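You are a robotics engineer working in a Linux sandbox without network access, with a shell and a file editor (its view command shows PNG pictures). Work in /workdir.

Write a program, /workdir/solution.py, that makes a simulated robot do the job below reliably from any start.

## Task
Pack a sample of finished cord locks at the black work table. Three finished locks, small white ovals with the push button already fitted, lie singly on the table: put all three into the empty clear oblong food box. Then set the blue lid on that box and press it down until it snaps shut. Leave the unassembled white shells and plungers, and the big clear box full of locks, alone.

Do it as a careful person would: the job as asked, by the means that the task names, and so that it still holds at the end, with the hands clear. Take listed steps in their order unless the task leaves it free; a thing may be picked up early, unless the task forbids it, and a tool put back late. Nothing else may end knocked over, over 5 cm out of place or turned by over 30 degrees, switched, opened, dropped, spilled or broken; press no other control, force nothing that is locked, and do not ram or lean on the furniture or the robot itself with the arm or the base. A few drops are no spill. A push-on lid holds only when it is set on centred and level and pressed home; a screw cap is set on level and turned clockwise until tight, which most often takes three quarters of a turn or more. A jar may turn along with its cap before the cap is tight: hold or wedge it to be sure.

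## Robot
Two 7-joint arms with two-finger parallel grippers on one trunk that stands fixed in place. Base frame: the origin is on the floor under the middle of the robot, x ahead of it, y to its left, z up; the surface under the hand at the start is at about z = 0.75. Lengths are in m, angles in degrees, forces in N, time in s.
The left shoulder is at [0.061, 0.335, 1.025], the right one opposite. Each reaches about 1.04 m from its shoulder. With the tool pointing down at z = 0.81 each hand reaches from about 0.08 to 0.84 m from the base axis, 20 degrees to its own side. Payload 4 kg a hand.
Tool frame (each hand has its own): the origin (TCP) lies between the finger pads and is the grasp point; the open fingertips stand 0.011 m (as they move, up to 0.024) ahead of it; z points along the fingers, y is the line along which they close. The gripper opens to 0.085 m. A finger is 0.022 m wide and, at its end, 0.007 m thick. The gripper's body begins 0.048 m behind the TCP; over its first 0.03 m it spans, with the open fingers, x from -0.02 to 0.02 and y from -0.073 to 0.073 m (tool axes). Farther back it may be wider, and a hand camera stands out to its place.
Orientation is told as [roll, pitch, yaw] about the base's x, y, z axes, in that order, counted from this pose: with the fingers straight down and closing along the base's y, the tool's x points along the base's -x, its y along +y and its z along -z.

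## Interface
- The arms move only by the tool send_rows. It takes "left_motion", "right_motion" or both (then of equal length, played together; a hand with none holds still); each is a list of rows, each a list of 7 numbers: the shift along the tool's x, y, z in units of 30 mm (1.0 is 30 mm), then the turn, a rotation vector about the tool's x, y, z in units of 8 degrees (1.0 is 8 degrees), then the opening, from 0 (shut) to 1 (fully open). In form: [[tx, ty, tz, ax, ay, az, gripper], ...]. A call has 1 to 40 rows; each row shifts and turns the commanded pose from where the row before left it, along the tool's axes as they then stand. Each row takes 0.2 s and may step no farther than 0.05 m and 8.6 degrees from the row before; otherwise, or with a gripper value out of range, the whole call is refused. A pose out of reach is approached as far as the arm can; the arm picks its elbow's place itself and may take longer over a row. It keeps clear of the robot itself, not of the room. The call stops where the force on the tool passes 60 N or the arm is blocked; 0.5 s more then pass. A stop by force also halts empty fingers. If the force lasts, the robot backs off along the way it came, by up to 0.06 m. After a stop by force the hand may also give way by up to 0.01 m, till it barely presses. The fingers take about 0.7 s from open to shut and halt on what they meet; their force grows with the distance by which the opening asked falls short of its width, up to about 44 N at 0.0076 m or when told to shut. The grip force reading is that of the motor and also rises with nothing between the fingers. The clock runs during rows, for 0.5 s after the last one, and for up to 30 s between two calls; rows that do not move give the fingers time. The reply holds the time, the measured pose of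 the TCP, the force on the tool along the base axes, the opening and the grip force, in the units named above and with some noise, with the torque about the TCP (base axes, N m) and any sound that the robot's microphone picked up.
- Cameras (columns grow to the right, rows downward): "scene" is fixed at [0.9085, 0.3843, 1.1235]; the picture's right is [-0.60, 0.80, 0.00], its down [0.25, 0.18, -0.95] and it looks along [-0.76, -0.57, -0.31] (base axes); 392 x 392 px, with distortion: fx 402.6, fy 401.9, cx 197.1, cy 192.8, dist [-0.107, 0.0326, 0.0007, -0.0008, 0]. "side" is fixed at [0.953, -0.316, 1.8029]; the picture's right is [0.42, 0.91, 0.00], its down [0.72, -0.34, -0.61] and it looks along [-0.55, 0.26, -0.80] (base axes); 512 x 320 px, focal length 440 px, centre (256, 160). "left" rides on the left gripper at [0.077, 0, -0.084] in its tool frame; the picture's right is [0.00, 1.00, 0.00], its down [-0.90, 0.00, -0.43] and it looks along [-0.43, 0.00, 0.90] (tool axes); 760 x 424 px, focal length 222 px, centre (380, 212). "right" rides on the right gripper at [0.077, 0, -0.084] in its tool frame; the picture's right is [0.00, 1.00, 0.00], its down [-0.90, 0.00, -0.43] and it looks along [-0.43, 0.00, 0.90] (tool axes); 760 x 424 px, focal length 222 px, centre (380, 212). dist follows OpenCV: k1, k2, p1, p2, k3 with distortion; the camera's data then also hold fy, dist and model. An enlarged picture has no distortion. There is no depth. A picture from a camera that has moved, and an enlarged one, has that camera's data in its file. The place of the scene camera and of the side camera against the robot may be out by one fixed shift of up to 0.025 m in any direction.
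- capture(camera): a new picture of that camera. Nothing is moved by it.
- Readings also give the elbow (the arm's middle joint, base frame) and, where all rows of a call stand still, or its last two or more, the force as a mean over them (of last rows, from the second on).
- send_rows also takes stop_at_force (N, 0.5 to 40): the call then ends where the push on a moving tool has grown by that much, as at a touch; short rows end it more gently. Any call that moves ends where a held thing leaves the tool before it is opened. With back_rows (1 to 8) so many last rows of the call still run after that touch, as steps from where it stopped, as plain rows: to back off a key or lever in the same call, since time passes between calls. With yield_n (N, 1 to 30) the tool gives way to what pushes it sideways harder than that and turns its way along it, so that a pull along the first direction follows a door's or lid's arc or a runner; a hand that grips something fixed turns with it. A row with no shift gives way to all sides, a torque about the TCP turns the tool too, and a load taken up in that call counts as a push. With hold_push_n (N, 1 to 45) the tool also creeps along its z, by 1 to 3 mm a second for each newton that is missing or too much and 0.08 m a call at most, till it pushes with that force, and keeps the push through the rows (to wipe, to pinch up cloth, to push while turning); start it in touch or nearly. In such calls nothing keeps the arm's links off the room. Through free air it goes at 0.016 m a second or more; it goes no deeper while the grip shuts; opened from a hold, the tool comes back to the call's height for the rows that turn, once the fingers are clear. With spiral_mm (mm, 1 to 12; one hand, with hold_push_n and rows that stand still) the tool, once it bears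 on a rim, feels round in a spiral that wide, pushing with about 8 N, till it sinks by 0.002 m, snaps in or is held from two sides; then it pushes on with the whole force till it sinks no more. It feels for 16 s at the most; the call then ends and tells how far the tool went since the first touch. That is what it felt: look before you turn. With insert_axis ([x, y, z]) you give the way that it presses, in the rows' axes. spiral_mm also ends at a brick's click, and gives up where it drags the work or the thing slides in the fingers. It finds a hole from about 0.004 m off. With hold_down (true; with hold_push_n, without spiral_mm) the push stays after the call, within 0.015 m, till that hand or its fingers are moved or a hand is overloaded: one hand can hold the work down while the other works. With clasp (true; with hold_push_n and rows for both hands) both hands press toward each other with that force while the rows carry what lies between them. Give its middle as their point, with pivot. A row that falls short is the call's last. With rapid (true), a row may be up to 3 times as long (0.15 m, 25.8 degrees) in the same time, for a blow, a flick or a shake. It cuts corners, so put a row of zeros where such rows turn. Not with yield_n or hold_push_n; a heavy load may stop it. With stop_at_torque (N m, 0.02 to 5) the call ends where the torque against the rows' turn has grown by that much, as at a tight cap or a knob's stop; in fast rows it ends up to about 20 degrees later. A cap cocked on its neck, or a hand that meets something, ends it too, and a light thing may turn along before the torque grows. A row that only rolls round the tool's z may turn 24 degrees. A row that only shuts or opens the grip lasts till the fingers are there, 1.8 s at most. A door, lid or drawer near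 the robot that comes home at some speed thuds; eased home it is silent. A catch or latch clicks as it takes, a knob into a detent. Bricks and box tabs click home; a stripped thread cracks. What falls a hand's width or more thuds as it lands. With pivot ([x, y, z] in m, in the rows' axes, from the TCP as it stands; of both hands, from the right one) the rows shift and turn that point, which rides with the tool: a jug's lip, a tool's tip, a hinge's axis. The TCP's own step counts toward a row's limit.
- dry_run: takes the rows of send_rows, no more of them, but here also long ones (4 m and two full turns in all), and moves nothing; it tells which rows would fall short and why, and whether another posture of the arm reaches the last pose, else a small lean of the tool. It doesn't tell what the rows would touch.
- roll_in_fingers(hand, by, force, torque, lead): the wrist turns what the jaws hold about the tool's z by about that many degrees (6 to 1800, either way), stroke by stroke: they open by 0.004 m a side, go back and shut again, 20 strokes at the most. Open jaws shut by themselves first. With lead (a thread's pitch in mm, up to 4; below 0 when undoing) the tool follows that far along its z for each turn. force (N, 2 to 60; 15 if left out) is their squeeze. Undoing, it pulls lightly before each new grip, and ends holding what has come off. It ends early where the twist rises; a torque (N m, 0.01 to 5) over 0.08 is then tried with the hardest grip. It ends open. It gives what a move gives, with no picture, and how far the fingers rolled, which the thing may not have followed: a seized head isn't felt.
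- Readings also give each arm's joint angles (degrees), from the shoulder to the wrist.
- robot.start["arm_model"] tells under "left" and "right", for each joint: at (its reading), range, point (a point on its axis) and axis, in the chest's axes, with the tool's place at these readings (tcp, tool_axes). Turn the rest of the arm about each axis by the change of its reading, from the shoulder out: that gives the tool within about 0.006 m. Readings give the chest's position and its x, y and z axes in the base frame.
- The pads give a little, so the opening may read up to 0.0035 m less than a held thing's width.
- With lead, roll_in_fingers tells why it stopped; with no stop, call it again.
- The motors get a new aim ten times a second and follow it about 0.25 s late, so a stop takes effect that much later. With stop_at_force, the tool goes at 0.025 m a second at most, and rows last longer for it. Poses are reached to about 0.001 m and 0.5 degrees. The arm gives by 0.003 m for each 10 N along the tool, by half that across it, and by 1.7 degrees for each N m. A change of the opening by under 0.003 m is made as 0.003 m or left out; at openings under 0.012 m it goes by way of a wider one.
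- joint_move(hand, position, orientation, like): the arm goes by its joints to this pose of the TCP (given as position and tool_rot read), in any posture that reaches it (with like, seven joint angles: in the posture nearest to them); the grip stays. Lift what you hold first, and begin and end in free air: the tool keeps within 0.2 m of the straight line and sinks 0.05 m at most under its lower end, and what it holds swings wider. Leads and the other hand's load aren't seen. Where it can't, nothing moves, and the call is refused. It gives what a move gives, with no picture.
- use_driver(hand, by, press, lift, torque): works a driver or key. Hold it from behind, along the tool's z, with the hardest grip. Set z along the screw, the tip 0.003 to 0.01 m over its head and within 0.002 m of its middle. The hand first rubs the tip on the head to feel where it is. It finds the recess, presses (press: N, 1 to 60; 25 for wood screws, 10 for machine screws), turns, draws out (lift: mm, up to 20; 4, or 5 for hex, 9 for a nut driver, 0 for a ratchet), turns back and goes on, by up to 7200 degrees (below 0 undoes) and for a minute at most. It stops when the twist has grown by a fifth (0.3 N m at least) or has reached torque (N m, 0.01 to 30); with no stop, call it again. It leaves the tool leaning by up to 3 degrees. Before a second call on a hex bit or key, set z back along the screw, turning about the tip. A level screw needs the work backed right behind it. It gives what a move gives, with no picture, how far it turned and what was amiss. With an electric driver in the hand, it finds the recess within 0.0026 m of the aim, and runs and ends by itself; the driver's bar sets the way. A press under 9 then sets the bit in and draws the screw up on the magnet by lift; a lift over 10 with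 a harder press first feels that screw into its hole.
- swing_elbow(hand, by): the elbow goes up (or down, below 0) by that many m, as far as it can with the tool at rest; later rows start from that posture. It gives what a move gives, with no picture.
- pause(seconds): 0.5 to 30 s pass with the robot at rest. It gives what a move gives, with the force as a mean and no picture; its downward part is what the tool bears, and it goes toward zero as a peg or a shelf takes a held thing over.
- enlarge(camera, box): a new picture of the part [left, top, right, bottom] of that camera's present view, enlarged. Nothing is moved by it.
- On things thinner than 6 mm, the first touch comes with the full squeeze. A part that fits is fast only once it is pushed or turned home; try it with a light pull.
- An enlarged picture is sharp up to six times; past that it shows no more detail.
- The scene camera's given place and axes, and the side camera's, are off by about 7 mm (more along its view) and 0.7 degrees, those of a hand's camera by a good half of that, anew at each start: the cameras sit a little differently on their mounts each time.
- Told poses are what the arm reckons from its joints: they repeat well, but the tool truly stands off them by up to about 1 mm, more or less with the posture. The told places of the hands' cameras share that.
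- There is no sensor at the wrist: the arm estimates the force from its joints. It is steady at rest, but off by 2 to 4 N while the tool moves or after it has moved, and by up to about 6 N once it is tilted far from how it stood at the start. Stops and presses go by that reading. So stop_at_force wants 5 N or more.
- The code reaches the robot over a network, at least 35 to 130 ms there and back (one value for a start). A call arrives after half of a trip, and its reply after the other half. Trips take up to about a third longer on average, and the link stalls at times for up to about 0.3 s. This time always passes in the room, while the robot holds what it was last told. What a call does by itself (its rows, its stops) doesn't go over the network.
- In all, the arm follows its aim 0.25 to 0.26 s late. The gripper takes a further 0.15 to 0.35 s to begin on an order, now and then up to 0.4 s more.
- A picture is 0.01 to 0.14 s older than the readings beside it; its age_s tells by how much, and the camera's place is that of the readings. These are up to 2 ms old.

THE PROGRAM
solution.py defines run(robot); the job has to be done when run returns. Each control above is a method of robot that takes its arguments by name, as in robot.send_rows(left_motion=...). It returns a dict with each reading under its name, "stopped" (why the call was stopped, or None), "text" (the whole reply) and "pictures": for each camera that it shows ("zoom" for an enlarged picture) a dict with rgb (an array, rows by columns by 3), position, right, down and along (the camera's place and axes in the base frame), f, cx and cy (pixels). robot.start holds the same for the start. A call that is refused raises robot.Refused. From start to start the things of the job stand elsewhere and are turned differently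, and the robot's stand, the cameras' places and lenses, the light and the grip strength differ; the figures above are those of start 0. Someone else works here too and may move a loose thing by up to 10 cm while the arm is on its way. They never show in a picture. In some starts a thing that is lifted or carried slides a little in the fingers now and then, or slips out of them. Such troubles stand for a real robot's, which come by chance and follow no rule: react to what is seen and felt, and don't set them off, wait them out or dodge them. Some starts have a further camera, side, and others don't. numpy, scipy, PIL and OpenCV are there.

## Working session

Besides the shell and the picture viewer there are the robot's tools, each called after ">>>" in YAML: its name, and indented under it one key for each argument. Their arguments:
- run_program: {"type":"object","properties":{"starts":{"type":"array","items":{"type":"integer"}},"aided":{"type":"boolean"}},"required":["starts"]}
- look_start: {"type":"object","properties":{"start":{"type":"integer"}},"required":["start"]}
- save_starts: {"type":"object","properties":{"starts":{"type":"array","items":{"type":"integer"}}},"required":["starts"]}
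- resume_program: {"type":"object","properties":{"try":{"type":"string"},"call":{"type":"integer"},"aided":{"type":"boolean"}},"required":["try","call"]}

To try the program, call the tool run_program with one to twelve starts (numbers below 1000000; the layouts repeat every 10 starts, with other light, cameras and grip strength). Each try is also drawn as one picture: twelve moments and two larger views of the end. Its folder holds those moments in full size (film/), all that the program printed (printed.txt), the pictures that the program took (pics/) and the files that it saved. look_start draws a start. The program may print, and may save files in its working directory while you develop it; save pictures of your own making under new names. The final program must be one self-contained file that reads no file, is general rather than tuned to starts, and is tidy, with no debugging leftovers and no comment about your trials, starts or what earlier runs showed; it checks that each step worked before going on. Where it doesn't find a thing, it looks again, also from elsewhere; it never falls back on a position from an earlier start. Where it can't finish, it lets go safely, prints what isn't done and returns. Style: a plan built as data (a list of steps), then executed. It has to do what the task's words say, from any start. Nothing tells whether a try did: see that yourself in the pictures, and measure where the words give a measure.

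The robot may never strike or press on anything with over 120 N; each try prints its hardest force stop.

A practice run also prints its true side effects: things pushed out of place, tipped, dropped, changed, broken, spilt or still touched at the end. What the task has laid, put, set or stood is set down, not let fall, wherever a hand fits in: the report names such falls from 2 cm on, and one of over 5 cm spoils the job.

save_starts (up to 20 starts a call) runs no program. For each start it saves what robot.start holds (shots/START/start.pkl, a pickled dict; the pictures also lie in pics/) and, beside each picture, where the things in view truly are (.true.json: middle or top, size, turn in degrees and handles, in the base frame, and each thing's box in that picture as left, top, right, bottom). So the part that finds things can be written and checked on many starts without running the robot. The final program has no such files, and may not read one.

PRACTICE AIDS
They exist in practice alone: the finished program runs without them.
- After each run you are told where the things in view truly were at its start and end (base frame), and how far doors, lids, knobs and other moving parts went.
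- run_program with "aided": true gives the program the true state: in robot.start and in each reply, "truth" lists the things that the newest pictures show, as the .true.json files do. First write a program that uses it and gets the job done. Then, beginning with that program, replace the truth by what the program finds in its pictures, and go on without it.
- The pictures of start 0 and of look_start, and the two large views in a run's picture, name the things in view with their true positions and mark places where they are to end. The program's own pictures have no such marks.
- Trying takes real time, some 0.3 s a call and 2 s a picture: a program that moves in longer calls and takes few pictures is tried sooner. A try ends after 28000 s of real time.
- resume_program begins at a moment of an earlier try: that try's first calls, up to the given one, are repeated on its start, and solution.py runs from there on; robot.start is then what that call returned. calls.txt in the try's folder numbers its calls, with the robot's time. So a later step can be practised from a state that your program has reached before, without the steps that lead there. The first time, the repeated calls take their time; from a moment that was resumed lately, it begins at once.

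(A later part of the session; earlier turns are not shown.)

>>> run_program:
  starts: [1,2,3,4,5,6,7,8,9]
  aided: true

```text
start 1: the program ran to its end; ended at 213 s after 100 calls; force stops 0; side effects: none; picture: runs/015_start1/film.png
truly, at the start (base frame, m): finished cord lock middle [0.58, 0.08, 0.754], turned 90.0 degrees; lidded box middle [0.461, -0.016, 0.78], turned -81.0 degrees; finished cord lock middle [0.44, -0.18, 0.754], turned 90.0 degrees; finished cord lock middle [0.36, -0.16, 0.754], turned 90.0 degrees; lid middle [0.46, 0.171, 0.763], turned 90.0 degrees; cord lock button middle [0.447, -0.18, 0.754], slid to -0.0 (shut 0.0, open 0.004); bench scale tare button middle [0.584, -0.135, 0.769], slid to -0.0 (shut 0.0, open 0.002); cord lock button middle [0.367, -0.16, 0.754], slid to -0.0 (shut 0.0, open 0.004); parts scoop middle [0.648, -0.212, 0.771], turned -180.0 degrees; spring stock bag middle [0.622, -0.395, 0.761]; cord lock button middle [0.587, 0.08, 0.754], slid to -0.0 (shut 0.0, open 0.004); bench scale middle [0.67, -0.08, 0.759], turned -90.0 degrees; shell stock bag middle [0.619, -0.501, 0.766]; clear cup middle [0.755, -0.415, 0.785], turned 90.0 degrees; work lamp middle [0.83, 0.061, 0.978], turned 0.0 degrees; purple cord bag middle [0.826, -0.267, 0.785]
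truly, at the end (base frame, m): finished cord lock middle [0.444, -0.036, 0.758], turned 98.0 degrees; lidded box middle [0.457, -0.015, 0.78], turned -81.0 degrees; finished cord lock middle [0.44, 0.005, 0.758], turned -81.0 degrees; finished cord lock middle [0.476, -0.031, 0.758], turned -85.0 degrees; spring stock bag middle [0.622, -0.395, 0.761]; shell stock bag middle [0.619, -0.501, 0.766]
truly, parts that move: cord lock button slides from 0 (shut) to 4 (open) mm: -0 at the start, -0 to -0 on the way, -0 at the end; bench scale tare button slides from 0 (shut) to 2 (open) mm: -0 at the start, -0 to -0 on the way, -0 at the end; work lamp switch slides from 0 (shut) to 2 (open) mm: -0 at the start, -0 to -0 on the way, -0 at the end
Done: the locks are in the box and its lid has snapped shut.

start 2: the program ran to its end; ended at 297 s after 171 calls; force stops 0; side effects: none; picture: runs/015_start2/film.png
truly, at the start (base frame, m): finished cord lock middle [0.63, 0.13, 0.754], turned 90.0 degrees; lidded box middle [0.498, -0.001, 0.78], turned -92.0 degrees; finished cord lock middle [0.49, -0.13, 0.754], turned 90.0 degrees; finished cord lock middle [0.41, -0.11, 0.754], turned 90.0 degrees; cord lock button middle [0.417, -0.11, 0.754], slid to -0.0 (shut 0.0, open 0.004); cord lock button middle [0.497, -0.13, 0.754], slid to -0.0 (shut 0.0, open 0.004); lid middle [0.51, 0.22, 0.763], turned 90.0 degrees; bench scale tare button middle [0.634, -0.085, 0.769], slid to -0.0 (shut 0.0, open 0.002); parts scoop middle [0.698, -0.162, 0.771], turned 180.0 degrees; bench scale middle [0.72, -0.03, 0.759], turned -90.0 degrees; cord lock button middle [0.637, 0.13, 0.754], slid to -0.0 (shut 0.0, open 0.004); spring stock bag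 middle [0.672, -0.345, 0.761]
truly, at the end (base frame, m): finished cord lock middle [0.503, 0.005, 0.758], turned -83.0 degrees; lidded box middle [0.487, -0.014, 0.78], turned -89.0 degrees; finished cord lock middle [0.473, 0.005, 0.758], turned -178.0 degrees; finished cord lock middle [0.504, -0.033, 0.758], turned 91.0 degrees; shell stock bag middle [0.669, -0.452, 0.766]
truly, parts that move: cord lock button slides from 0 (shut) to 4 (open) mm: -0 at the start, -0 to 3.5 on the way, -0 at the end; bench scale tare button slides from 0 (shut) to 2 (open) mm: -0 at the start, -0 to -0 on the way, -0 at the end; work lamp switch slides from 0 (shut) to 2 (open) mm: -0 at the start, -0 to -0 on the way, -0 at the end
  Setback: it slipped out of the fingers.
  Setback: the fingers missed the lid's ridge.
  Setback: the fingers missed the lid's ridge.
  Setback: it slipped out of the fingers.
  Setback: the fingers missed the lid's ridge.
  Setback: the fingers missed the lid's ridge.
  Setback: the fingers missed the lid's ridge.
Not done: set the lid on the box; press the lid shut.

start 3: the program ran to its end; ended at 215 s after 100 calls; force stops 0; side effects: none; picture: runs/015_start3/film.png
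truly, at the start (base frame, m): finished cord lock middle [0.63, 0.08, 0.754], turned 90.0 degrees; lidded box middle [0.541, -0.047, 0.78], turned -95.0 degrees; finished cord lock middle [0.49, -0.18, 0.754], turned 90.0 degrees; finished cord lock middle [0.41, -0.16, 0.754], turned 90.0 degrees; lid middle [0.51, 0.17, 0.763], turned 90.0 degrees; cord lock button middle [0.637, 0.08, 0.754], slid to -0.0 (shut 0.0, open 0.004); cord lock button middle [0.417, -0.16, 0.754], slid to -0.0 (shut 0.0, open 0.004); cord lock button middle [0.497, -0.18, 0.754], slid to -0.0 (shut 0.0, open 0.004); bench scale tare button middle [0.634, -0.135, 0.769], slid to -0.0 (shut 0.0, open 0.002)
truly, at the end (base frame, m): finished cord lock middle [0.564, -0.025, 0.758], turned -84.0 degrees; lidded box middle [0.548, -0.042, 0.78], turned -95.0 degrees; finished cord lock middle [0.535, -0.022, 0.758], turned -116.0 degrees; finished cord lock middle [0.56, -0.065, 0.758], turned 84.0 degrees; spring stock bag middle [0.672, -0.395, 0.761]
truly, parts that move: cord lock button slides from 0 (shut) to 4 (open) mm: -0 at the start, -0 to -0 on the way, -0 at the end; bench scale tare button slides from 0 (shut) to 2 (open) mm: -0 at the start, -0 to -0 on the way, -0 at the end; work lamp switch slides from 0 (shut) to 2 (open) mm: -0 at the start, -0 to -0 on the way, -0 at the end
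Done: the locks are in the box and its lid has snapped shut.

start 4: the program ran to its end; ended at 195 s after 100 calls; force stops 0; side effects: none; picture: runs/015_start4/film.png
truly, at the start (base frame, m): finished cord lock middle [0.58, 0.08, 0.754], turned 90.0 degrees; lidded box middle [0.423, -0.042, 0.78], turned 165.0 degrees; finished cord lock middle [0.44, -0.18, 0.754], turned 90.0 degrees; finished cord lock middle [0.36, -0.16, 0.754], turned 90.0 degrees; lid middle [0.46, 0.171, 0.763], turned 90.0 degrees; cord lock button middle [0.447, -0.18, 0.754], slid to -0.0 (shut 0.0, open 0.004); bench scale tare button middle [0.584, -0.135, 0.769], slid to -0.0 (shut 0.0, open 0.002); cord lock button middle [0.587, 0.08, 0.754], slid to -0.0 (shut 0.0, open 0.004); cord lock button middle [0.367, -0.16, 0.754], slid to -0.0 (shut 0.0, open 0.004); parts scoop middle [0.648, -0.212, 0.771], turned -180.0 degrees; spring stock bag middle [0.622, -0.395, 0.761]; bench scale middle [0.67, -0.08, 0.759], turned -90.0 degrees; shell stock bag middle [0.619, -0.501, 0.766]; clear cup middle [0.755, -0.415, 0.785], turned 90.0 degrees; work lamp middle [0.83, 0.061, 0.978], turned 0.0 degrees; purple cord bag middle [0.826, -0.267, 0.785]
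truly, at the end (base frame, m): finished cord lock middle [0.431, -0.068, 0.758], turned 164.0 degrees; lidded box middle [0.416, -0.048, 0.78], turned 166.0 degrees; finished cord lock middle [0.391, -0.057, 0.758], turned -16.0 degrees; finished cord lock middle [0.438, -0.036, 0.758], turned -14.0 degrees; spring stock bag middle [0.622, -0.395, 0.761]; shell stock bag middle [0.619, -0.501, 0.766]; lid middle [0.416, -0.048, 0.809], turned 166.0 degrees
truly, parts that move: cord lock button slides from 0 (shut) to 4 (open) mm: -0 at the start, -0 to -0 on the way, -0 at the end; bench scale tare button slides from 0 (shut) to 2 (open) mm: -0 at the start, -0 to -0 on the way, -0 at the end; work lamp switch slides from 0 (shut) to 2 (open) mm: -0 at the start, -0 to -0 on the way, -0 at the end
Done: the locks are in the box and its lid has snapped shut.

start 5: the program ran to its end; ended at 415 s after 224 calls; force stops 0; side effects: none; picture: runs/015_start5/film.png
truly, at the start (base frame, m): finished cord lock middle [0.63, 0.08, 0.754], turned 90.0 degrees; lidded box middle [0.485, -0.029, 0.78], turned 170.0 degrees; finished cord lock middle [0.49, -0.18, 0.754], turned 90.0 degrees; finished cord lock middle [0.41, -0.16, 0.754], turned 90.0 degrees; cord lock button middle [0.497, -0.18, 0.754], slid to -0.0 (shut 0.0, open 0.004); cord lock button middle [0.417, -0.16, 0.754], slid to -0.0 (shut 0.0, open 0.004); bench scale tare button middle [0.634, -0.135, 0.769], slid to -0.0 (shut 0.0, open 0.002); parts scoop middle [0.698, -0.212, 0.771], turned -180.0 degrees; lid middle [0.51, 0.171, 0.763], turned 90.0 degrees; spring stock bag middle [0.672, -0.395, 0.761]; bench scale middle [0.72, -0.08, 0.759], turned -90.0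 degrees; shell stock bag middle [0.669, -0.501, 0.766]; cord lock button middle [0.637, 0.08, 0.754], slid to -0.0 (shut 0.0, open 0.004); clear cup middle [0.805, -0.415, 0.785], turned 90.0 degrees
truly, at the end (base frame, m): finished cord lock middle [0.63, 0.08, 0.754], turned 90.0 degrees; lidded box middle [0.481, -0.028, 0.78], turned 170.0 degrees; finished cord lock middle [0.461, -0.038, 0.758], turned -7.0 degrees; finished cord lock middle [0.503, -0.015, 0.758], turned -15.0 degrees; lid middle [0.51, 0.171, 0.763], turned 90.0 degrees; spring stock bag middle [0.672, -0.395, 0.761]
truly, parts that move: cord lock button slides from 0 (shut) to 4 (open) mm: -0 at the start, -0 to -0 on the way, -0 at the end; bench scale tare button slides from 0 (shut) to 2 (open) mm: -0 at the start, -0 to -0 on the way, -0 at the end
  Setback: the box is not where it was.
  Setback: the box is not where it was.
  Setback: the box is not where it was.
  Setback: the box is not where it was.
  Setback: the box is not where it was.
  Setback: the box is not where it was.
  Setback: the box is not where it was.
  Setback: the box is not where it was.
  Setback: the box is not where it was.
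  Setback: the box is not where it was.
  Setback: the box is not where it was.
  Setback: the box is not where it was.
  Setback: the box is not where it was.
  Setback: the box is not where it was.
Not done: put lock 3 of 3 into the box; set the lid on the box; press the lid shut.

start 6: the program ran to its end; ended at 202 s after 100 calls; force stops 0; side effects: none; picture: runs/015_start6/film.png
truly, at the start (base frame, m): finished cord lock middle [0.63, 0.08, 0.754], turned 90.0 degrees; lidded box middle [0.446, -0.041, 0.78], turned -46.0 degrees; finished cord lock middle [0.49, -0.18, 0.754], turned 90.0 degrees; finished cord lock middle [0.41, -0.16, 0.754], turned 90.0 degrees; cord lock button middle [0.497, -0.18, 0.754], slid to -0.0 (shut 0.0, open 0.004); cord lock button middle [0.417, -0.16, 0.754], slid to -0.0 (shut 0.0, open 0.004); bench scale tare button middle [0.634, -0.135, 0.769], slid to -0.0 (shut 0.0, open 0.002); lid middle [0.51, 0.171, 0.763], turned 90.0 degrees; parts scoop middle [0.698, -0.212, 0.771], turned -180.0 degrees; spring stock bag middle [0.672, -0.395, 0.761]; cord lock button middle [0.637, 0.08, 0.754], slid to -0.0 (shut 0.0, open 0.004); bench scale middle [0.72, -0.08, 0.759], turned -90.0 degrees; shell stock bag middle [0.669, -0.501, 0.766]
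truly, at the end (base frame, m): finished cord lock middle [0.436, -0.017, 0.758], turned 135.0 degrees; lidded box middle [0.439, -0.041, 0.78], turned -46.0 degrees; finished cord lock middle [0.415, -0.038, 0.758], turned -46.0 degrees; finished cord lock middle [0.465, -0.046, 0.758], turned -50.0 degrees; spring stock bag middle [0.672, -0.395, 0.761]
truly, parts that move: cord lock button slides from 0 (shut) to 4 (open) mm: -0 at the start, -0 to -0 on the way, -0 at the end; bench scale tare button slides from 0 (shut) to 2 (open) mm: -0 at the start, -0 to -0 on the way, -0 at the end; work lamp switch slides from 0 (shut) to 2 (open) mm: -0 at the start, -0 to -0 on the way, -0 at the end
Done: the locks are in the box and its lid has snapped shut.

start 7: the program ran to its end; ended at 201 s after 101 calls; force stops 0; side effects: none; picture: runs/015_start7/film.png
truly, at the start (base frame, m): finished cord lock middle [0.58, 0.08, 0.754], turned 90.0 degrees; lidded box middle [0.395, -0.053, 0.78], turned -170.0 degrees; finished cord lock middle [0.44, -0.18, 0.754], turned 90.0 degrees; finished cord lock middle [0.36, -0.16, 0.754], turned 90.0 degrees; cord lock button middle [0.447, -0.18, 0.754], slid to -0.0 (shut 0.0, open 0.004); cord lock button middle [0.367, -0.16, 0.754], slid to -0.0 (shut 0.0, open 0.004); lid middle [0.46, 0.17, 0.763], turned 90.0 degrees; bench scale tare button middle [0.584, -0.135, 0.769], slid to -0.0 (shut 0.0, open 0.002); parts scoop middle [0.648, -0.212, 0.771], turned 180.0 degrees; bench scale middle [0.67, -0.08, 0.759], turned -90.0 degrees; spring stock bag middle [0.622, -0.395, 0.761]
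truly, at the end (base frame, m): finished cord lock middle [0.43, -0.07, 0.758], turned -170.0 degrees; lidded box middle [0.404, -0.059, 0.78], turned -170.0 degrees; finished cord lock middle [0.42, -0.041, 0.758], turned 11.0 degrees; finished cord lock middle [0.388, -0.073, 0.758], turned 28.0 degrees; spring stock bag middle [0.622, -0.395, 0.761]; shell stock bag middle [0.619, -0.502, 0.766]; lid middle [0.404, -0.059, 0.809], turned 10.0 degrees
truly, parts that move: cord lock button slides from 0 (shut) to 4 (open) mm: -0 at the start, -0 to -0 on the way, -0 at the end; bench scale tare button slides from 0 (shut) to 2 (open) mm: -0 at the start, -0 to -0 on the way, -0 at the end; work lamp switch slides from 0 (shut) to 2 (open) mm: -0 at the start, -0 to -0 on the way, -0 at the end
Done: the locks are in the box and its lid has snapped shut.

start 8: the program ran to its end; ended at 287 s after 178 calls; force stops 0; side effects: none; picture: runs/015_start8/film.png
truly, at the start (base frame, m): finished cord lock middle [0.63, 0.08, 0.754], turned 90.0 degrees; lidded box middle [0.508, -0.061, 0.78], turned 166.0 degrees; finished cord lock middle [0.49, -0.18, 0.754], turned 90.0 degrees; finished cord lock middle [0.41, -0.16, 0.754], turned 90.0 degrees; cord lock button middle [0.497, -0.18, 0.754], slid to -0.0 (shut 0.0, open 0.004); cord lock button middle [0.417, -0.16, 0.754], slid to -0.0 (shut 0.0, open 0.004); lid middle [0.51, 0.171, 0.763], turned 90.0 degrees; bench scale tare button middle [0.634, -0.135, 0.769], slid to -0.0 (shut 0.0, open 0.002); parts scoop middle [0.698, -0.212, 0.771], turned -180.0 degrees; spring stock bag middle [0.672, -0.395, 0.761]; cord lock button middle [0.637, 0.08, 0.754], slid to -0.0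 (shut 0.0, open 0.004); bench scale middle [0.72, -0.08, 0.759], turned -90.0 degrees; shell stock bag middle [0.669, -0.501, 0.766]; clear cup middle [0.805, -0.415, 0.785], turned 90.0 degrees
truly, at the end (base frame, m): finished cord lock middle [0.522, -0.081, 0.758], turned 165.0 degrees; lidded box middle [0.508, -0.062, 0.78], turned 166.0 degrees; finished cord lock middle [0.483, -0.07, 0.758], turned -15.0 degrees; finished cord lock middle [0.53, -0.051, 0.758], turned -26.0 degrees; spring stock bag middle [0.672, -0.395, 0.761]
truly, parts that move: cord lock button slides from 0 (shut) to 4 (open) mm: -0 at the start, -0 to -0 on the way, -0 at the end; bench scale tare button slides from 0 (shut) to 2 (open) mm: -0 at the start, -0 to -0 on the way, -0 at the end; work lamp switch slides from 0 (shut) to 2 (open) mm: -0 at the start, -0 to -0 on the way, -0 at the end
  Setback: it slipped out of the fingers.
  Setback: the fingers missed the lid's ridge.
  Setback: the fingers missed the lid's ridge.
  Setback: the fingers missed the lid's ridge.
  Setback: the fingers missed the lid's ridge.
  Setback: the fingers missed the lid's ridge.
  Setback: the fingers missed the lid's ridge.
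Not done: set the lid on the box; press the lid shut.

start 9: the program ran to its end; ended at 228 s after 149 calls; force stops 0; side effects: none; picture: runs/015_start9/film.png
truly, at the start (base frame, m): finished cord lock middle [0.58, 0.13, 0.754], turned 90.0 degrees; lidded box middle [0.334, 0.009, 0.78], turned 25.0 degrees; finished cord lock middle [0.44, -0.13, 0.754], turned 90.0 degrees; finished cord lock middle [0.36, -0.11, 0.754], turned 90.0 degrees; lid middle [0.46, 0.221, 0.763], turned 90.0 degrees; cord lock button middle [0.447, -0.13, 0.754], slid to -0.0 (shut 0.0, open 0.004); cord lock button middle [0.367, -0.11, 0.754], slid to -0.0 (shut 0.0, open 0.004); bench scale tare button middle [0.584, -0.085, 0.769], slid to -0.0 (shut 0.0, open 0.002); cord lock button middle [0.587, 0.13, 0.754], slid to -0.0 (shut 0.0, open 0.004); parts scoop middle [0.648, -0.162, 0.771], turned -180.0 degrees; spring stock bag middle [0.622, -0.345, 0.761]; bench scale middle [0.67, -0.03, 0.759], turned -90.0 degrees
truly, at the end (base frame, m): finished cord lock middle [0.355, 0.001, 0.758], turned -152.0 degrees; lidded box middle [0.331, 0.008, 0.78], turned 25.0 degrees; finished cord lock middle [0.342, 0.031, 0.758], turned 23.0 degrees; finished cord lock middle [0.32, -0.012, 0.758], turned 26.0 degrees; shell stock bag middle [0.619, -0.451, 0.766]; spring stock bag middle [0.622, -0.345, 0.761]; scorched reject shell middle [0.565, -0.62, 0.754], turned 125.0 degrees; lid middle [0.292, 0.104, 0.758], turned 34.0 degrees; plastic tub middle [0.655, -0.55, 0.793], turned 90.0 degrees
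truly, parts that move: cord lock button slides from 0 (shut) to 4 (open) mm: -0 at the start, -0 to -0 on the way, -0 at the end; bench scale tare button slides from 0 (shut) to 2 (open) mm: -0 at the start, -0 to -0 on the way, -0 at the end; work lamp switch slides from 0 (shut) to 2 (open) mm: -0 at the start, -0 to -0 on the way, -0 at the end
  Setback: it slipped out of the fingers.
  Setback: the lid lies upside down.
  Setback: the lid lies upside down.
  Setback: the lid lies upside down.
  Setback: the lid lies upside down.
  Setback: the lid lies upside down.
  Setback: the lid lies upside down.
  Setback: the lid lies upside down.
  Setback: the lid lies upside down.
  Setback: the lid lies upside down.
  Setback: the lid lies upside down.
  Setback: the lid lies upside down.
  Setback: the lid lies upside down.
  Setback: the lid lies upside down.
Not done: set the lid on the box; press the lid shut.
```

```bash
cd /workdir && wc -l dev/sol.py && sed -n 1,420p dev/sol.py
```

```text
951 dev/sol.py
"""Pack three finished cord locks into the food box, set the lid on and press it shut.

Everything is found with the hand cameras. Each hand first works out how its camera really
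sits, from several views of the box's rim. Lengths are in m and angles in degrees, except
where a name or a comment says mm.
"""
from functools import partial
from itertools import product
from typing import Callable, NamedTuple

import cv2
import numpy as np
from scipy.optimize import least_squares
from scipy.spatial.transform import Rotation

MM = 0.001
UP = np.array([0.0, 0.0, 1.0])
DOWN = np.diag([-1.0, 1.0, -1.0])   # tool axes with the fingers down, at yaw 0

# The robot
ROUGH_TABLE = 0.75
SHOULDER = np.array([0.061, 0.335])
REACH = 0.72                        # level distance from the shoulder, fingers down
FULL_OPENING = 0.085
FINGERTIP = 0.0246                  # ahead of the TCP, fingers nearly shut
TOUCH = 6.0                         # N

# The things. The box's frame lies in the middle of its rim. The lid's lies in the middle of
# its skirt's lower edge, with x toward the tab that hangs lowest. A lock's x is its button's way.
LOCKS = 3
BOX_HEIGHT = 0.061
BOX_DEPTH = 0.057
LOCK_MIDDLE = 0.004                 # over what it lies on
LID_SEAT = 0.0085                   # how far the skirt of a seated lid reaches below the rim
LID_RECESS = 0.0134                 # height of the floor of the lid's top
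LID_RIDGE = 0.0428                  # from the lid's middle to the ridge along its long side
SLOTS = [(-0.019, -0.0145), (0.019, 0.0145), (0.019, -0.0145), (-0.019, 0.0145)]

# Camera places (x, y, yaw) from which the left hand searches; mirrored for the right one.
LOOKOUTS = [(0.35, 0.12, 20), (0.52, 0.10, 110), (0.36, 0.36, 50), (0.30, 0.02, 120),
            (0.50, 0.30, 190)]

# The lid fits with half a millimetre to spare, so it is hooked on and drags the light box
# into line: first by its far side, then by its tab end. Each stage gives its rows, then the
# leading corner's overhang along and across and its depth (mm), then the lid's roll and pitch.
HOOK = [(0, 5, 5, -8, 8, 3.5), (5, 5, 5, 7, 8, 3.5), (6, 5, -3, 7, 8, 3.5),
        (4, 5, -4, 5.5, 4, 2.9), (8, 5, -6, 5.5, 0, 2.9), (1, 5, -5.6, 6, 0, 3.5),
        (7, -4.5, -5.6, 6, 0, 3.5), (8, -6.5, -5.6, 4.5, 0, 0), (1, -6.5, -5.6, 5.5, 0, 0)]


class Setback(Exception):
    """Something did not go as expected; the step may be tried again."""


def expect(condition, otherwise):
    if not condition:
        raise Setback(otherwise)


# ---------------------------------------------------------------- geometry

def turn(x=0.0, y=0.0, z=0.0):
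    return Rotation.from_rotvec([x, y, z], degrees=True).as_matrix()


def turn_vector(axes):
    return Rotation.from_matrix(axes).as_rotvec(degrees=True)


def wrap(angle, period=360.0):
    return (angle + period / 2) % period - period / 2


def yaw_of(axes):
    return np.degrees(np.arctan2(axes[1, 0] - axes[0, 1], axes[0, 0] + axes[1, 1]))


def apart(a, b):
    """Distance as seen from above."""
    return np.linalg.norm(np.subtract(a[:2], b[:2]))


def crossing(eyes, marks):
    """The point nearest to the lines from the eyes through the marks."""
    ways = [(mark - eye) / np.linalg.norm(mark - eye) for eye, mark in zip(eyes, marks)]
    across = [np.eye(3) - np.outer(way, way) for way in ways]
    return np.linalg.lstsq(sum(across), sum(a @ eye for a, eye in zip(across, eyes)))[0]


class Pose(NamedTuple):
    place: np.ndarray
    axes: np.ndarray = np.eye(3)

    @property
    def yaw(self):
        return yaw_of(self.axes)

    @property
    def tilt(self):
        return np.degrees(np.arccos(min(1.0, abs(self.axes[2, 2]))))

    def carry(self, points):
        return np.asarray(points) @ self.axes.T + self.place

    def local(self, points):
        return (np.asarray(points) - self.place) @ self.axes

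    def __matmul__(self, other):
        return Pose(self.carry(other.place), self.axes @ other.axes)

    def inverse(self):
        return Pose(-self.place @ self.axes, self.axes.T)

    def moved(self, x=0.0, y=0.0, z=0.0):
        """Shifted along its own axes."""
        return Pose(self.carry([x, y, z]), self.axes)

    def turned(self, x=0.0, y=0.0, z=0.0):
        """Turned about its own axes."""
        return Pose(self.place, self.axes @ turn(x, y, z))

    def nudged(self, by):
        """Shifted by three numbers in mm and turned by three more."""
        return self.moved(*(MM * by[:3])).turned(*by[3:])

    def at_height(self, z):
        return Pose(np.array([*self.place[:2], z]), self.axes)

    def facing(self, yaw):
        """Itself or its half turn, whichever points nearer to that yaw."""
        return self if abs(wrap(self.yaw - yaw)) <= 90 else self.turned(z=180)

    def near(self, other, distance, angle):
        return (np.linalg.norm(self.place - other.place) < distance
                and np.linalg.norm(turn_vector(self.axes.T @ other.axes)) < angle)


ORIGIN = Pose(np.zeros(3))


def pointing_down(place, yaw):
    return Pose(np.array(place, float), turn(z=yaw) @ DOWN)


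# ---------------------------------------------------------------- pictures

def camera_of(picture):
    axes = np.array([picture[key] for key in ("right", "down", "along")]).T
    return Pose(np.array(picture["position"]), Rotation.from_matrix(axes).as_matrix())


def sample(image, pixels):
    return cv2.remap(image, pixels.astype(np.float32), None, cv2.INTER_LINEAR,
                     borderMode=cv2.BORDER_REPLICATE)


def brightness(rgb):
    return np.log(rgb.mean(-1) + 15)


def blueness(rgb):
    return (rgb[..., 2] - 0.6 * rgb[..., 0]) / 100


def is_blue(rgb):
    red, green, blue = np.moveaxis(rgb, -1, 0)
    return (blue > 1.35 * red + 12) & (blue > 1.15 * green) & (green > 1.08 * red)


class View:
    """A hand camera's picture; mount is the camera's true pose against the told one."""

    def __init__(self, picture, mount, finger_gap):
        self.rgb = picture["rgb"].astype(np.float32)
        self.told = camera_of(picture)
        self.camera = self.told @ mount
        self.f = picture["f"]
        self.centre = np.array([picture["cx"], picture["cy"]]) - 0.5
        self.size = np.array(self.rgb.shape[1::-1])
        self.finger_gap = finger_gap

    def pixels(self, points, camera=None):
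        local = (camera or self.camera).local(points)
        return self.f * local[..., :2] / np.maximum(local[..., 2:], MM) + self.centre

    def shows(self, pixels):
        """Which pixels lie in the picture and clear of the hand's own fingers."""
        u, v = np.moveaxis((pixels - self.centre) / self.f, -1, 0)
        clear = v < 0.06 + 0.6 * np.abs(np.abs(u) - (self.finger_gap / 2 + 0.004) / 0.12)
        return clear & np.all((pixels > 1) & (pixels < self.size - 2), axis=-1)


class Chart:
    """Part of a view, redrawn from straight above and true to scale at one height."""

    def __init__(self, view, middle, half, cell):
        self.cell = cell
        xs, ys = np.meshgrid(*(np.arange(-h, h, cell) for h in np.broadcast_to(half, 2)))
        self.points = np.dstack([xs, ys, 0 * xs]) + middle
        pixels = view.pixels(self.points)
        height = view.camera.place[2] - middle[2]
        shrink = view.f * cell / height
        self.rgb = sample(cv2.GaussianBlur(view.rgb, (0, 0), max(0.1, 0.4 * shrink)), pixels)
        steep = np.linalg.norm(self.points - view.camera.place, axis=-1) < 2 * height
        self.shown = view.shows(pixels) & steep


def peaks(score, least, spacing, most):
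    """The highest cells of a score map that lie apart, as (score, row, column)."""
    score, found = score.copy(), []
    while len(found) < most:
        _, best, _, (column, row) = cv2.minMaxLoc(score)
        if best < least:
            break
        found.append((best, row, column))
        cv2.circle(score, (column, row), int(spacing), -1.0, -1)
    return found


# ---------------------------------------------------------------- fitting outlines

class Oblong:
    """A body with rounded corners, as rings of (length, width, corner radius, height) in mm.

    shade turns a picture into values that fall by more than `faint` across the body's edge.
    """

    def __init__(self, rings, shade, faint, plain_ends):
        self.shade, self.faint = shade, faint
        self.length, self.width, self.radius = MM * np.array(rings[0][:3])
        spots = [(t, s, 90 * s) for s in (1, -1) for t in np.linspace(-0.95, 0.95, 30)]
        spots += [(np.sign(180 - (a + 90) % 360), np.sign(180 - a), a) for a in np.arange(4.5, 360, 9)]
        if plain_ends:
            spots += [(s, t, 90 - 90 * s) for s in (1, -1) for t in np.linspace(-0.9, 0.9, 16)]
        x, y, angle = np.array(spots).T
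        self.normals = np.c_[np.cos(np.radians(angle)), np.sin(np.radians(angle)), 0 * x]
        self.rings = MM * np.array([
            np.c_[x * (length / 2 - r), y * (width / 2 - r), z + 0 * x] + r * self.normals
            for length, width, r, z in rings])

    def silhouette(self, eye):
        rays = self.rings - eye
        spread = np.sum(rays * self.normals, axis=-1) / np.abs(rays[..., 2])
        return self.rings[spread.argmax(0), np.arange(len(self.normals))]

    def gap(self, pose, points):
        """How far points lie outside the body, as seen from above."""
        beyond = np.abs(pose.local(points)[..., :2]) - np.array([self.length, self.width]) / 2
        return np.linalg.norm(np.maximum(beyond + self.radius, 0), axis=-1) - self.radius


BOX = Oblong([(162, 90, 26, -1.3), (143, 71, 17, -58)], brightness, 0.03, plain_ends=True)
LID = Oblong([(170, 98, 30, 0.5), (170, 98, 30, 14), (167, 95, 28.5, 16.3)], blueness, 0.1,
             plain_ends=False)


class Edges(NamedTuple):
    """Where points of an outline were seen: their pixels times gauge should come to level (mm)."""
    view: View
    points: np.ndarray
    gauge: np.ndarray
    level: np.ndarray
    sought: int

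    def misses(self, pose, camera=None):
        pixels = self.view.pixels(pose.carry(self.points), camera)
        return np.sum(self.gauge * pixels, axis=1) - self.level

    def agreement(self, pose, camera=None):
        return np.sum(np.abs(self.misses(pose, camera)) < 0.8) / max(self.sought, 60)


def trace(shape, view, pose, reach):
    """Find the outermost edge within reach (mm) of each point of the expected outline."""
    points = shape.silhouette(pose.local(view.camera.place))
    here, outside, beside = (view.pixels(pose.carry(points + MM * step))
                             for step in (0, shape.normals, np.cross(UP, shape.normals)))
    tangent = beside - here
    normal = tangent[:, ::-1] * [1, -1] / (np.linalg.norm(tangent, axis=1, keepdims=True) + 1e-9)
    normal *= np.sign(np.sum(normal * (outside - here), axis=1, keepdims=True))
    scale = view.f * MM / np.maximum(view.camera.local(pose.carry(points))[:, 2:], 0.05)

    step = max(reach / 24, 0.12)
    step_pixels = step * np.median(scale)
    offsets = np.arange(-32, 33) * step
    lines = here[:, None] + offsets[:, None] * (normal * scale)[:, None]
    image = cv2.GaussianBlur(shape.shade(view.rgb), (0, 0), 0.7 * max(1, step_pixels))
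    profile = np.mean([sample(image, lines + t * tangent[:, None])
                       for t in np.linspace(-1.2, 1.2, 5)], axis=0)
    span = int(np.clip(round(1 / step_pixels), 1, 6))
    fall = np.roll(profile, span, 1) - np.roll(profile, -span, 1)
    edge = (fall > np.roll(fall, 1, 1)) & (fall >= np.roll(fall, -1, 1))
    edge &= (np.abs(offsets) <= reach) & view.shows(lines)
    edge &= fall > np.clip(0.4 * np.max(fall * edge, axis=1, keepdims=True),
                           shape.faint, 3 * shape.faint)

    sought = view.shows(here)
    rows = np.flatnonzero(edge.any(1) & sought)
    at = len(offsets) - 1 - edge[rows, ::-1].argmax(1)
    before, top, after = (fall[rows, at + d] for d in (-1, 0, 1))
    offset = offsets[at] + step * 0.5 * (before - after) / (before - 2 * top + after)
    gauge = (normal / scale)[rows]
    return Edges(view, points[rows], gauge, np.sum(gauge * here[rows], axis=1) + offset, sought.sum())


def settle(misses, slack, start, tolerance):
    """Robust least squares; slack tells how far each unknown is expected to stray from zero."""
    slack = np.asarray(slack, float)

    def cost(values):
        miss = misses(values) / tolerance
        return np.r_[0.3 * np.sign(miss) * np.sqrt(np.log1p(miss ** 2)), values / slack]

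    return least_squares(cost, start, x_scale=slack, max_nfev=25, ftol=1e-4).x


def fit(shape, views, guess, slack, reaches, pivot=ORIGIN):
    """The pose near guess that suits the views best, and the share of its outline that agrees."""
    def pose(change):
        return (guess @ pivot).nudged(change) @ pivot.inverse()

    best = np.zeros(6)
    for reach in reaches:
        traces = [trace(shape, view, pose(best), reach) for view in views]
        best = settle(lambda change: np.concatenate([t.misses(pose(change)) for t in traces]),
                      slack, best, max(reach / 5, 0.3))
    return pose(best), min(t.agreement(pose(best)) for t in traces)


def fit_mount(traces, box):
    """The camera's mount and the box's pose that explain several views of the box at once."""
    def misses(change):
        pose, mount = box.nudged(change[:6]), ORIGIN.nudged(change[6:])
        return np.concatenate([t.misses(pose, t.view.told @ mount) for t in traces])

    change = np.zeros(12)
    for tolerance in (5, 1, 0.3):
        change = settle(misses, (30, 30, 15, 1e-3, 1e-3, 10, 5, 5, 7, 0.6, 0.6, 0.6), change, tolerance)
    pose, mount = box.nudged(change[:6]), ORIGIN.nudged(change[6:])
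    return mount, pose, min(t.agreement(pose, t.view.told @ mount) for t in traces)


# ---------------------------------------------------------------- spotting things

def spot_box(view, middle, half, height_slack):
    """The box's pose, if its rim shows within `half` of middle."""
    chart = Chart(view, middle, np.add(half, 0.1), 2 * MM)
    shade = cv2.GaussianBlur(brightness(chart.rgb), (0, 0), 0.7)
    slope = np.dstack([cv2.Scharr(shade, -1, 1, 0), cv2.Scharr(shade, -1, 0, 1)]) / 32
    slope /= np.linalg.norm(slope, axis=-1, keepdims=True) + 0.025
    slope[cv2.dilate((is_blue(chart.rgb) | ~chart.shown).astype(np.uint8), np.ones((5, 5))) > 0] = 0
    yaws, scores = np.arange(0, 180, 3), []
    for yaw in yaws:
        rim, normals = ((a @ turn(z=yaw).T)[:, :2] for a in (BOX.rings[0], BOX.normals))
        columns, rows = np.rint(rim / chart.cell + 47).astype(int).T
        kernel = np.zeros((95, 95, 2), np.float32)
        np.add.at(kernel, (rows, columns), -normals / len(rim))
        scores.append(sum(cv2.filter2D(slope[..., i], -1, kernel[..., i], borderType=cv2.BORDER_CONSTANT)
                          for i in (0, 1)))
    scores = np.array(scores)
    guesses = [Pose(chart.points[row, column], turn(z=yaws[scores[:, row, column].argmax()]))
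               for _, row, column in peaks(scores.max(0), 0.25, 25, 3)]
    fits = [fit_box(view, guess, height_slack) for guess in guesses]
    pose, agreement = max(fits, key=lambda found: found[1], default=(None, 0))
    return pose if agreement > 0.6 else None


def fit_box(view, guess, height_slack):
    return fit(BOX, [view], guess, (15, 15, height_slack, 1e-3, 1e-3, 8), (6, 4, 2, 1.5))


def spot_lid(view, middle, half):
    """A rough, level pose of the largest blue thing, if it is large enough to be the lid."""
    chart = Chart(view, middle, half, 2 * MM)
    blue = (is_blue(chart.rgb) & chart.shown).astype(np.uint8)
    count, labels = cv2.connectedComponents(cv2.morphologyEx(blue, cv2.MORPH_OPEN, np.ones((3, 3))))
    points = max((chart.points[labels == label] for label in range(1, count)), key=len, default=[])
    if len(points) * chart.cell ** 2 < 0.3 * LID.length * LID.width:
        return None
    centre, size, yaw = cv2.minAreaRect(points[:, :2].astype(np.float32))
    return Pose(np.array([*centre, middle[2]]), turn(z=yaw + 90 * (size[1] > size[0])))


def lock_pattern(yaw, cell, button=True):
    """How a lock looks from above: an oval shell with two holes and a slot, and its button."""
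    size = 2 * int(0.02 / cell) + 1
    xs, ys = np.meshgrid(*2 * [(np.arange(4 * size) - (4 * size - 1) / 2) * cell / 4 / MM])
    x, y, _ = np.moveaxis(np.dstack([xs, ys, 0 * xs]) @ turn(z=yaw), -1, 0)
    body = np.abs(x / 8.8) ** 2.4 + np.abs(y / 12.3) ** 2.4 < 1
    body |= button & (x > 0) & (x < 13.6) & (np.abs(y) < 8.2)
    holes = (np.hypot(x - 0.5, np.abs(y) - 5) < 2.2) | ((np.abs(y) < 0.7) & (np.abs(x - 0.8) < 3))
    pattern = (body * (1 - 0.4 * holes)).astype(np.float32)
    return cv2.resize(pattern, (size, size), interpolation=cv2.INTER_AREA)


def spot_locks(view, middle, half, cell, least, contrast):
    """Poses of white things that look more like a finished lock than a bare shell, best first."""
    chart = Chart(view, middle, np.add(half, 0.02), cell)
    white = chart.rgb.min(-1)
    yaws = np.arange(0, 360, 10 if cell > MM else 4)
    patterns = [lock_pattern(yaw, cell) for yaw in yaws]
    scores = np.array([cv2.matchTemplate(white, p, cv2.TM_CCOEFF_NORMED) for p in patterns])
    bare = np.max([cv2.matchTemplate(white, lock_pattern(yaw, cell, False), cv2.TM_CCOEFF_NORMED)
                   for yaw in range(0, 180, 10)], axis=0)
    bare = cv2.dilate(bare, np.ones((int(0.008 / cell),) * 2))
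    size = len(patterns[0])
    inner = np.s_[size // 2:-(size // 2), size // 2:-(size // 2)]
    shown = cv2.erode(chart.shown.astype(np.uint8), np.ones((size // 2,) * 2))[inner]
    locks = []
    for score, row, column in peaks(scores.max(0) * shown, least, 0.016 / cell, 12):
        best = scores[:, row, column].argmax()
        patch = chart.rgb[row:row + size, column:column + size]
        body = np.median(patch[patterns[best] > 0.9], axis=0)
        ground = np.median(patch[patterns[best] < 0.1], axis=0)
        if score > bare[row, column] and body.min() > max(0.7 * body.max(), contrast * ground.min()):
            locks.append(Pose(chart.points[inner][row, column], turn(z=yaws[best])))
    return locks


# ---------------------------------------------------------------- a hand
```

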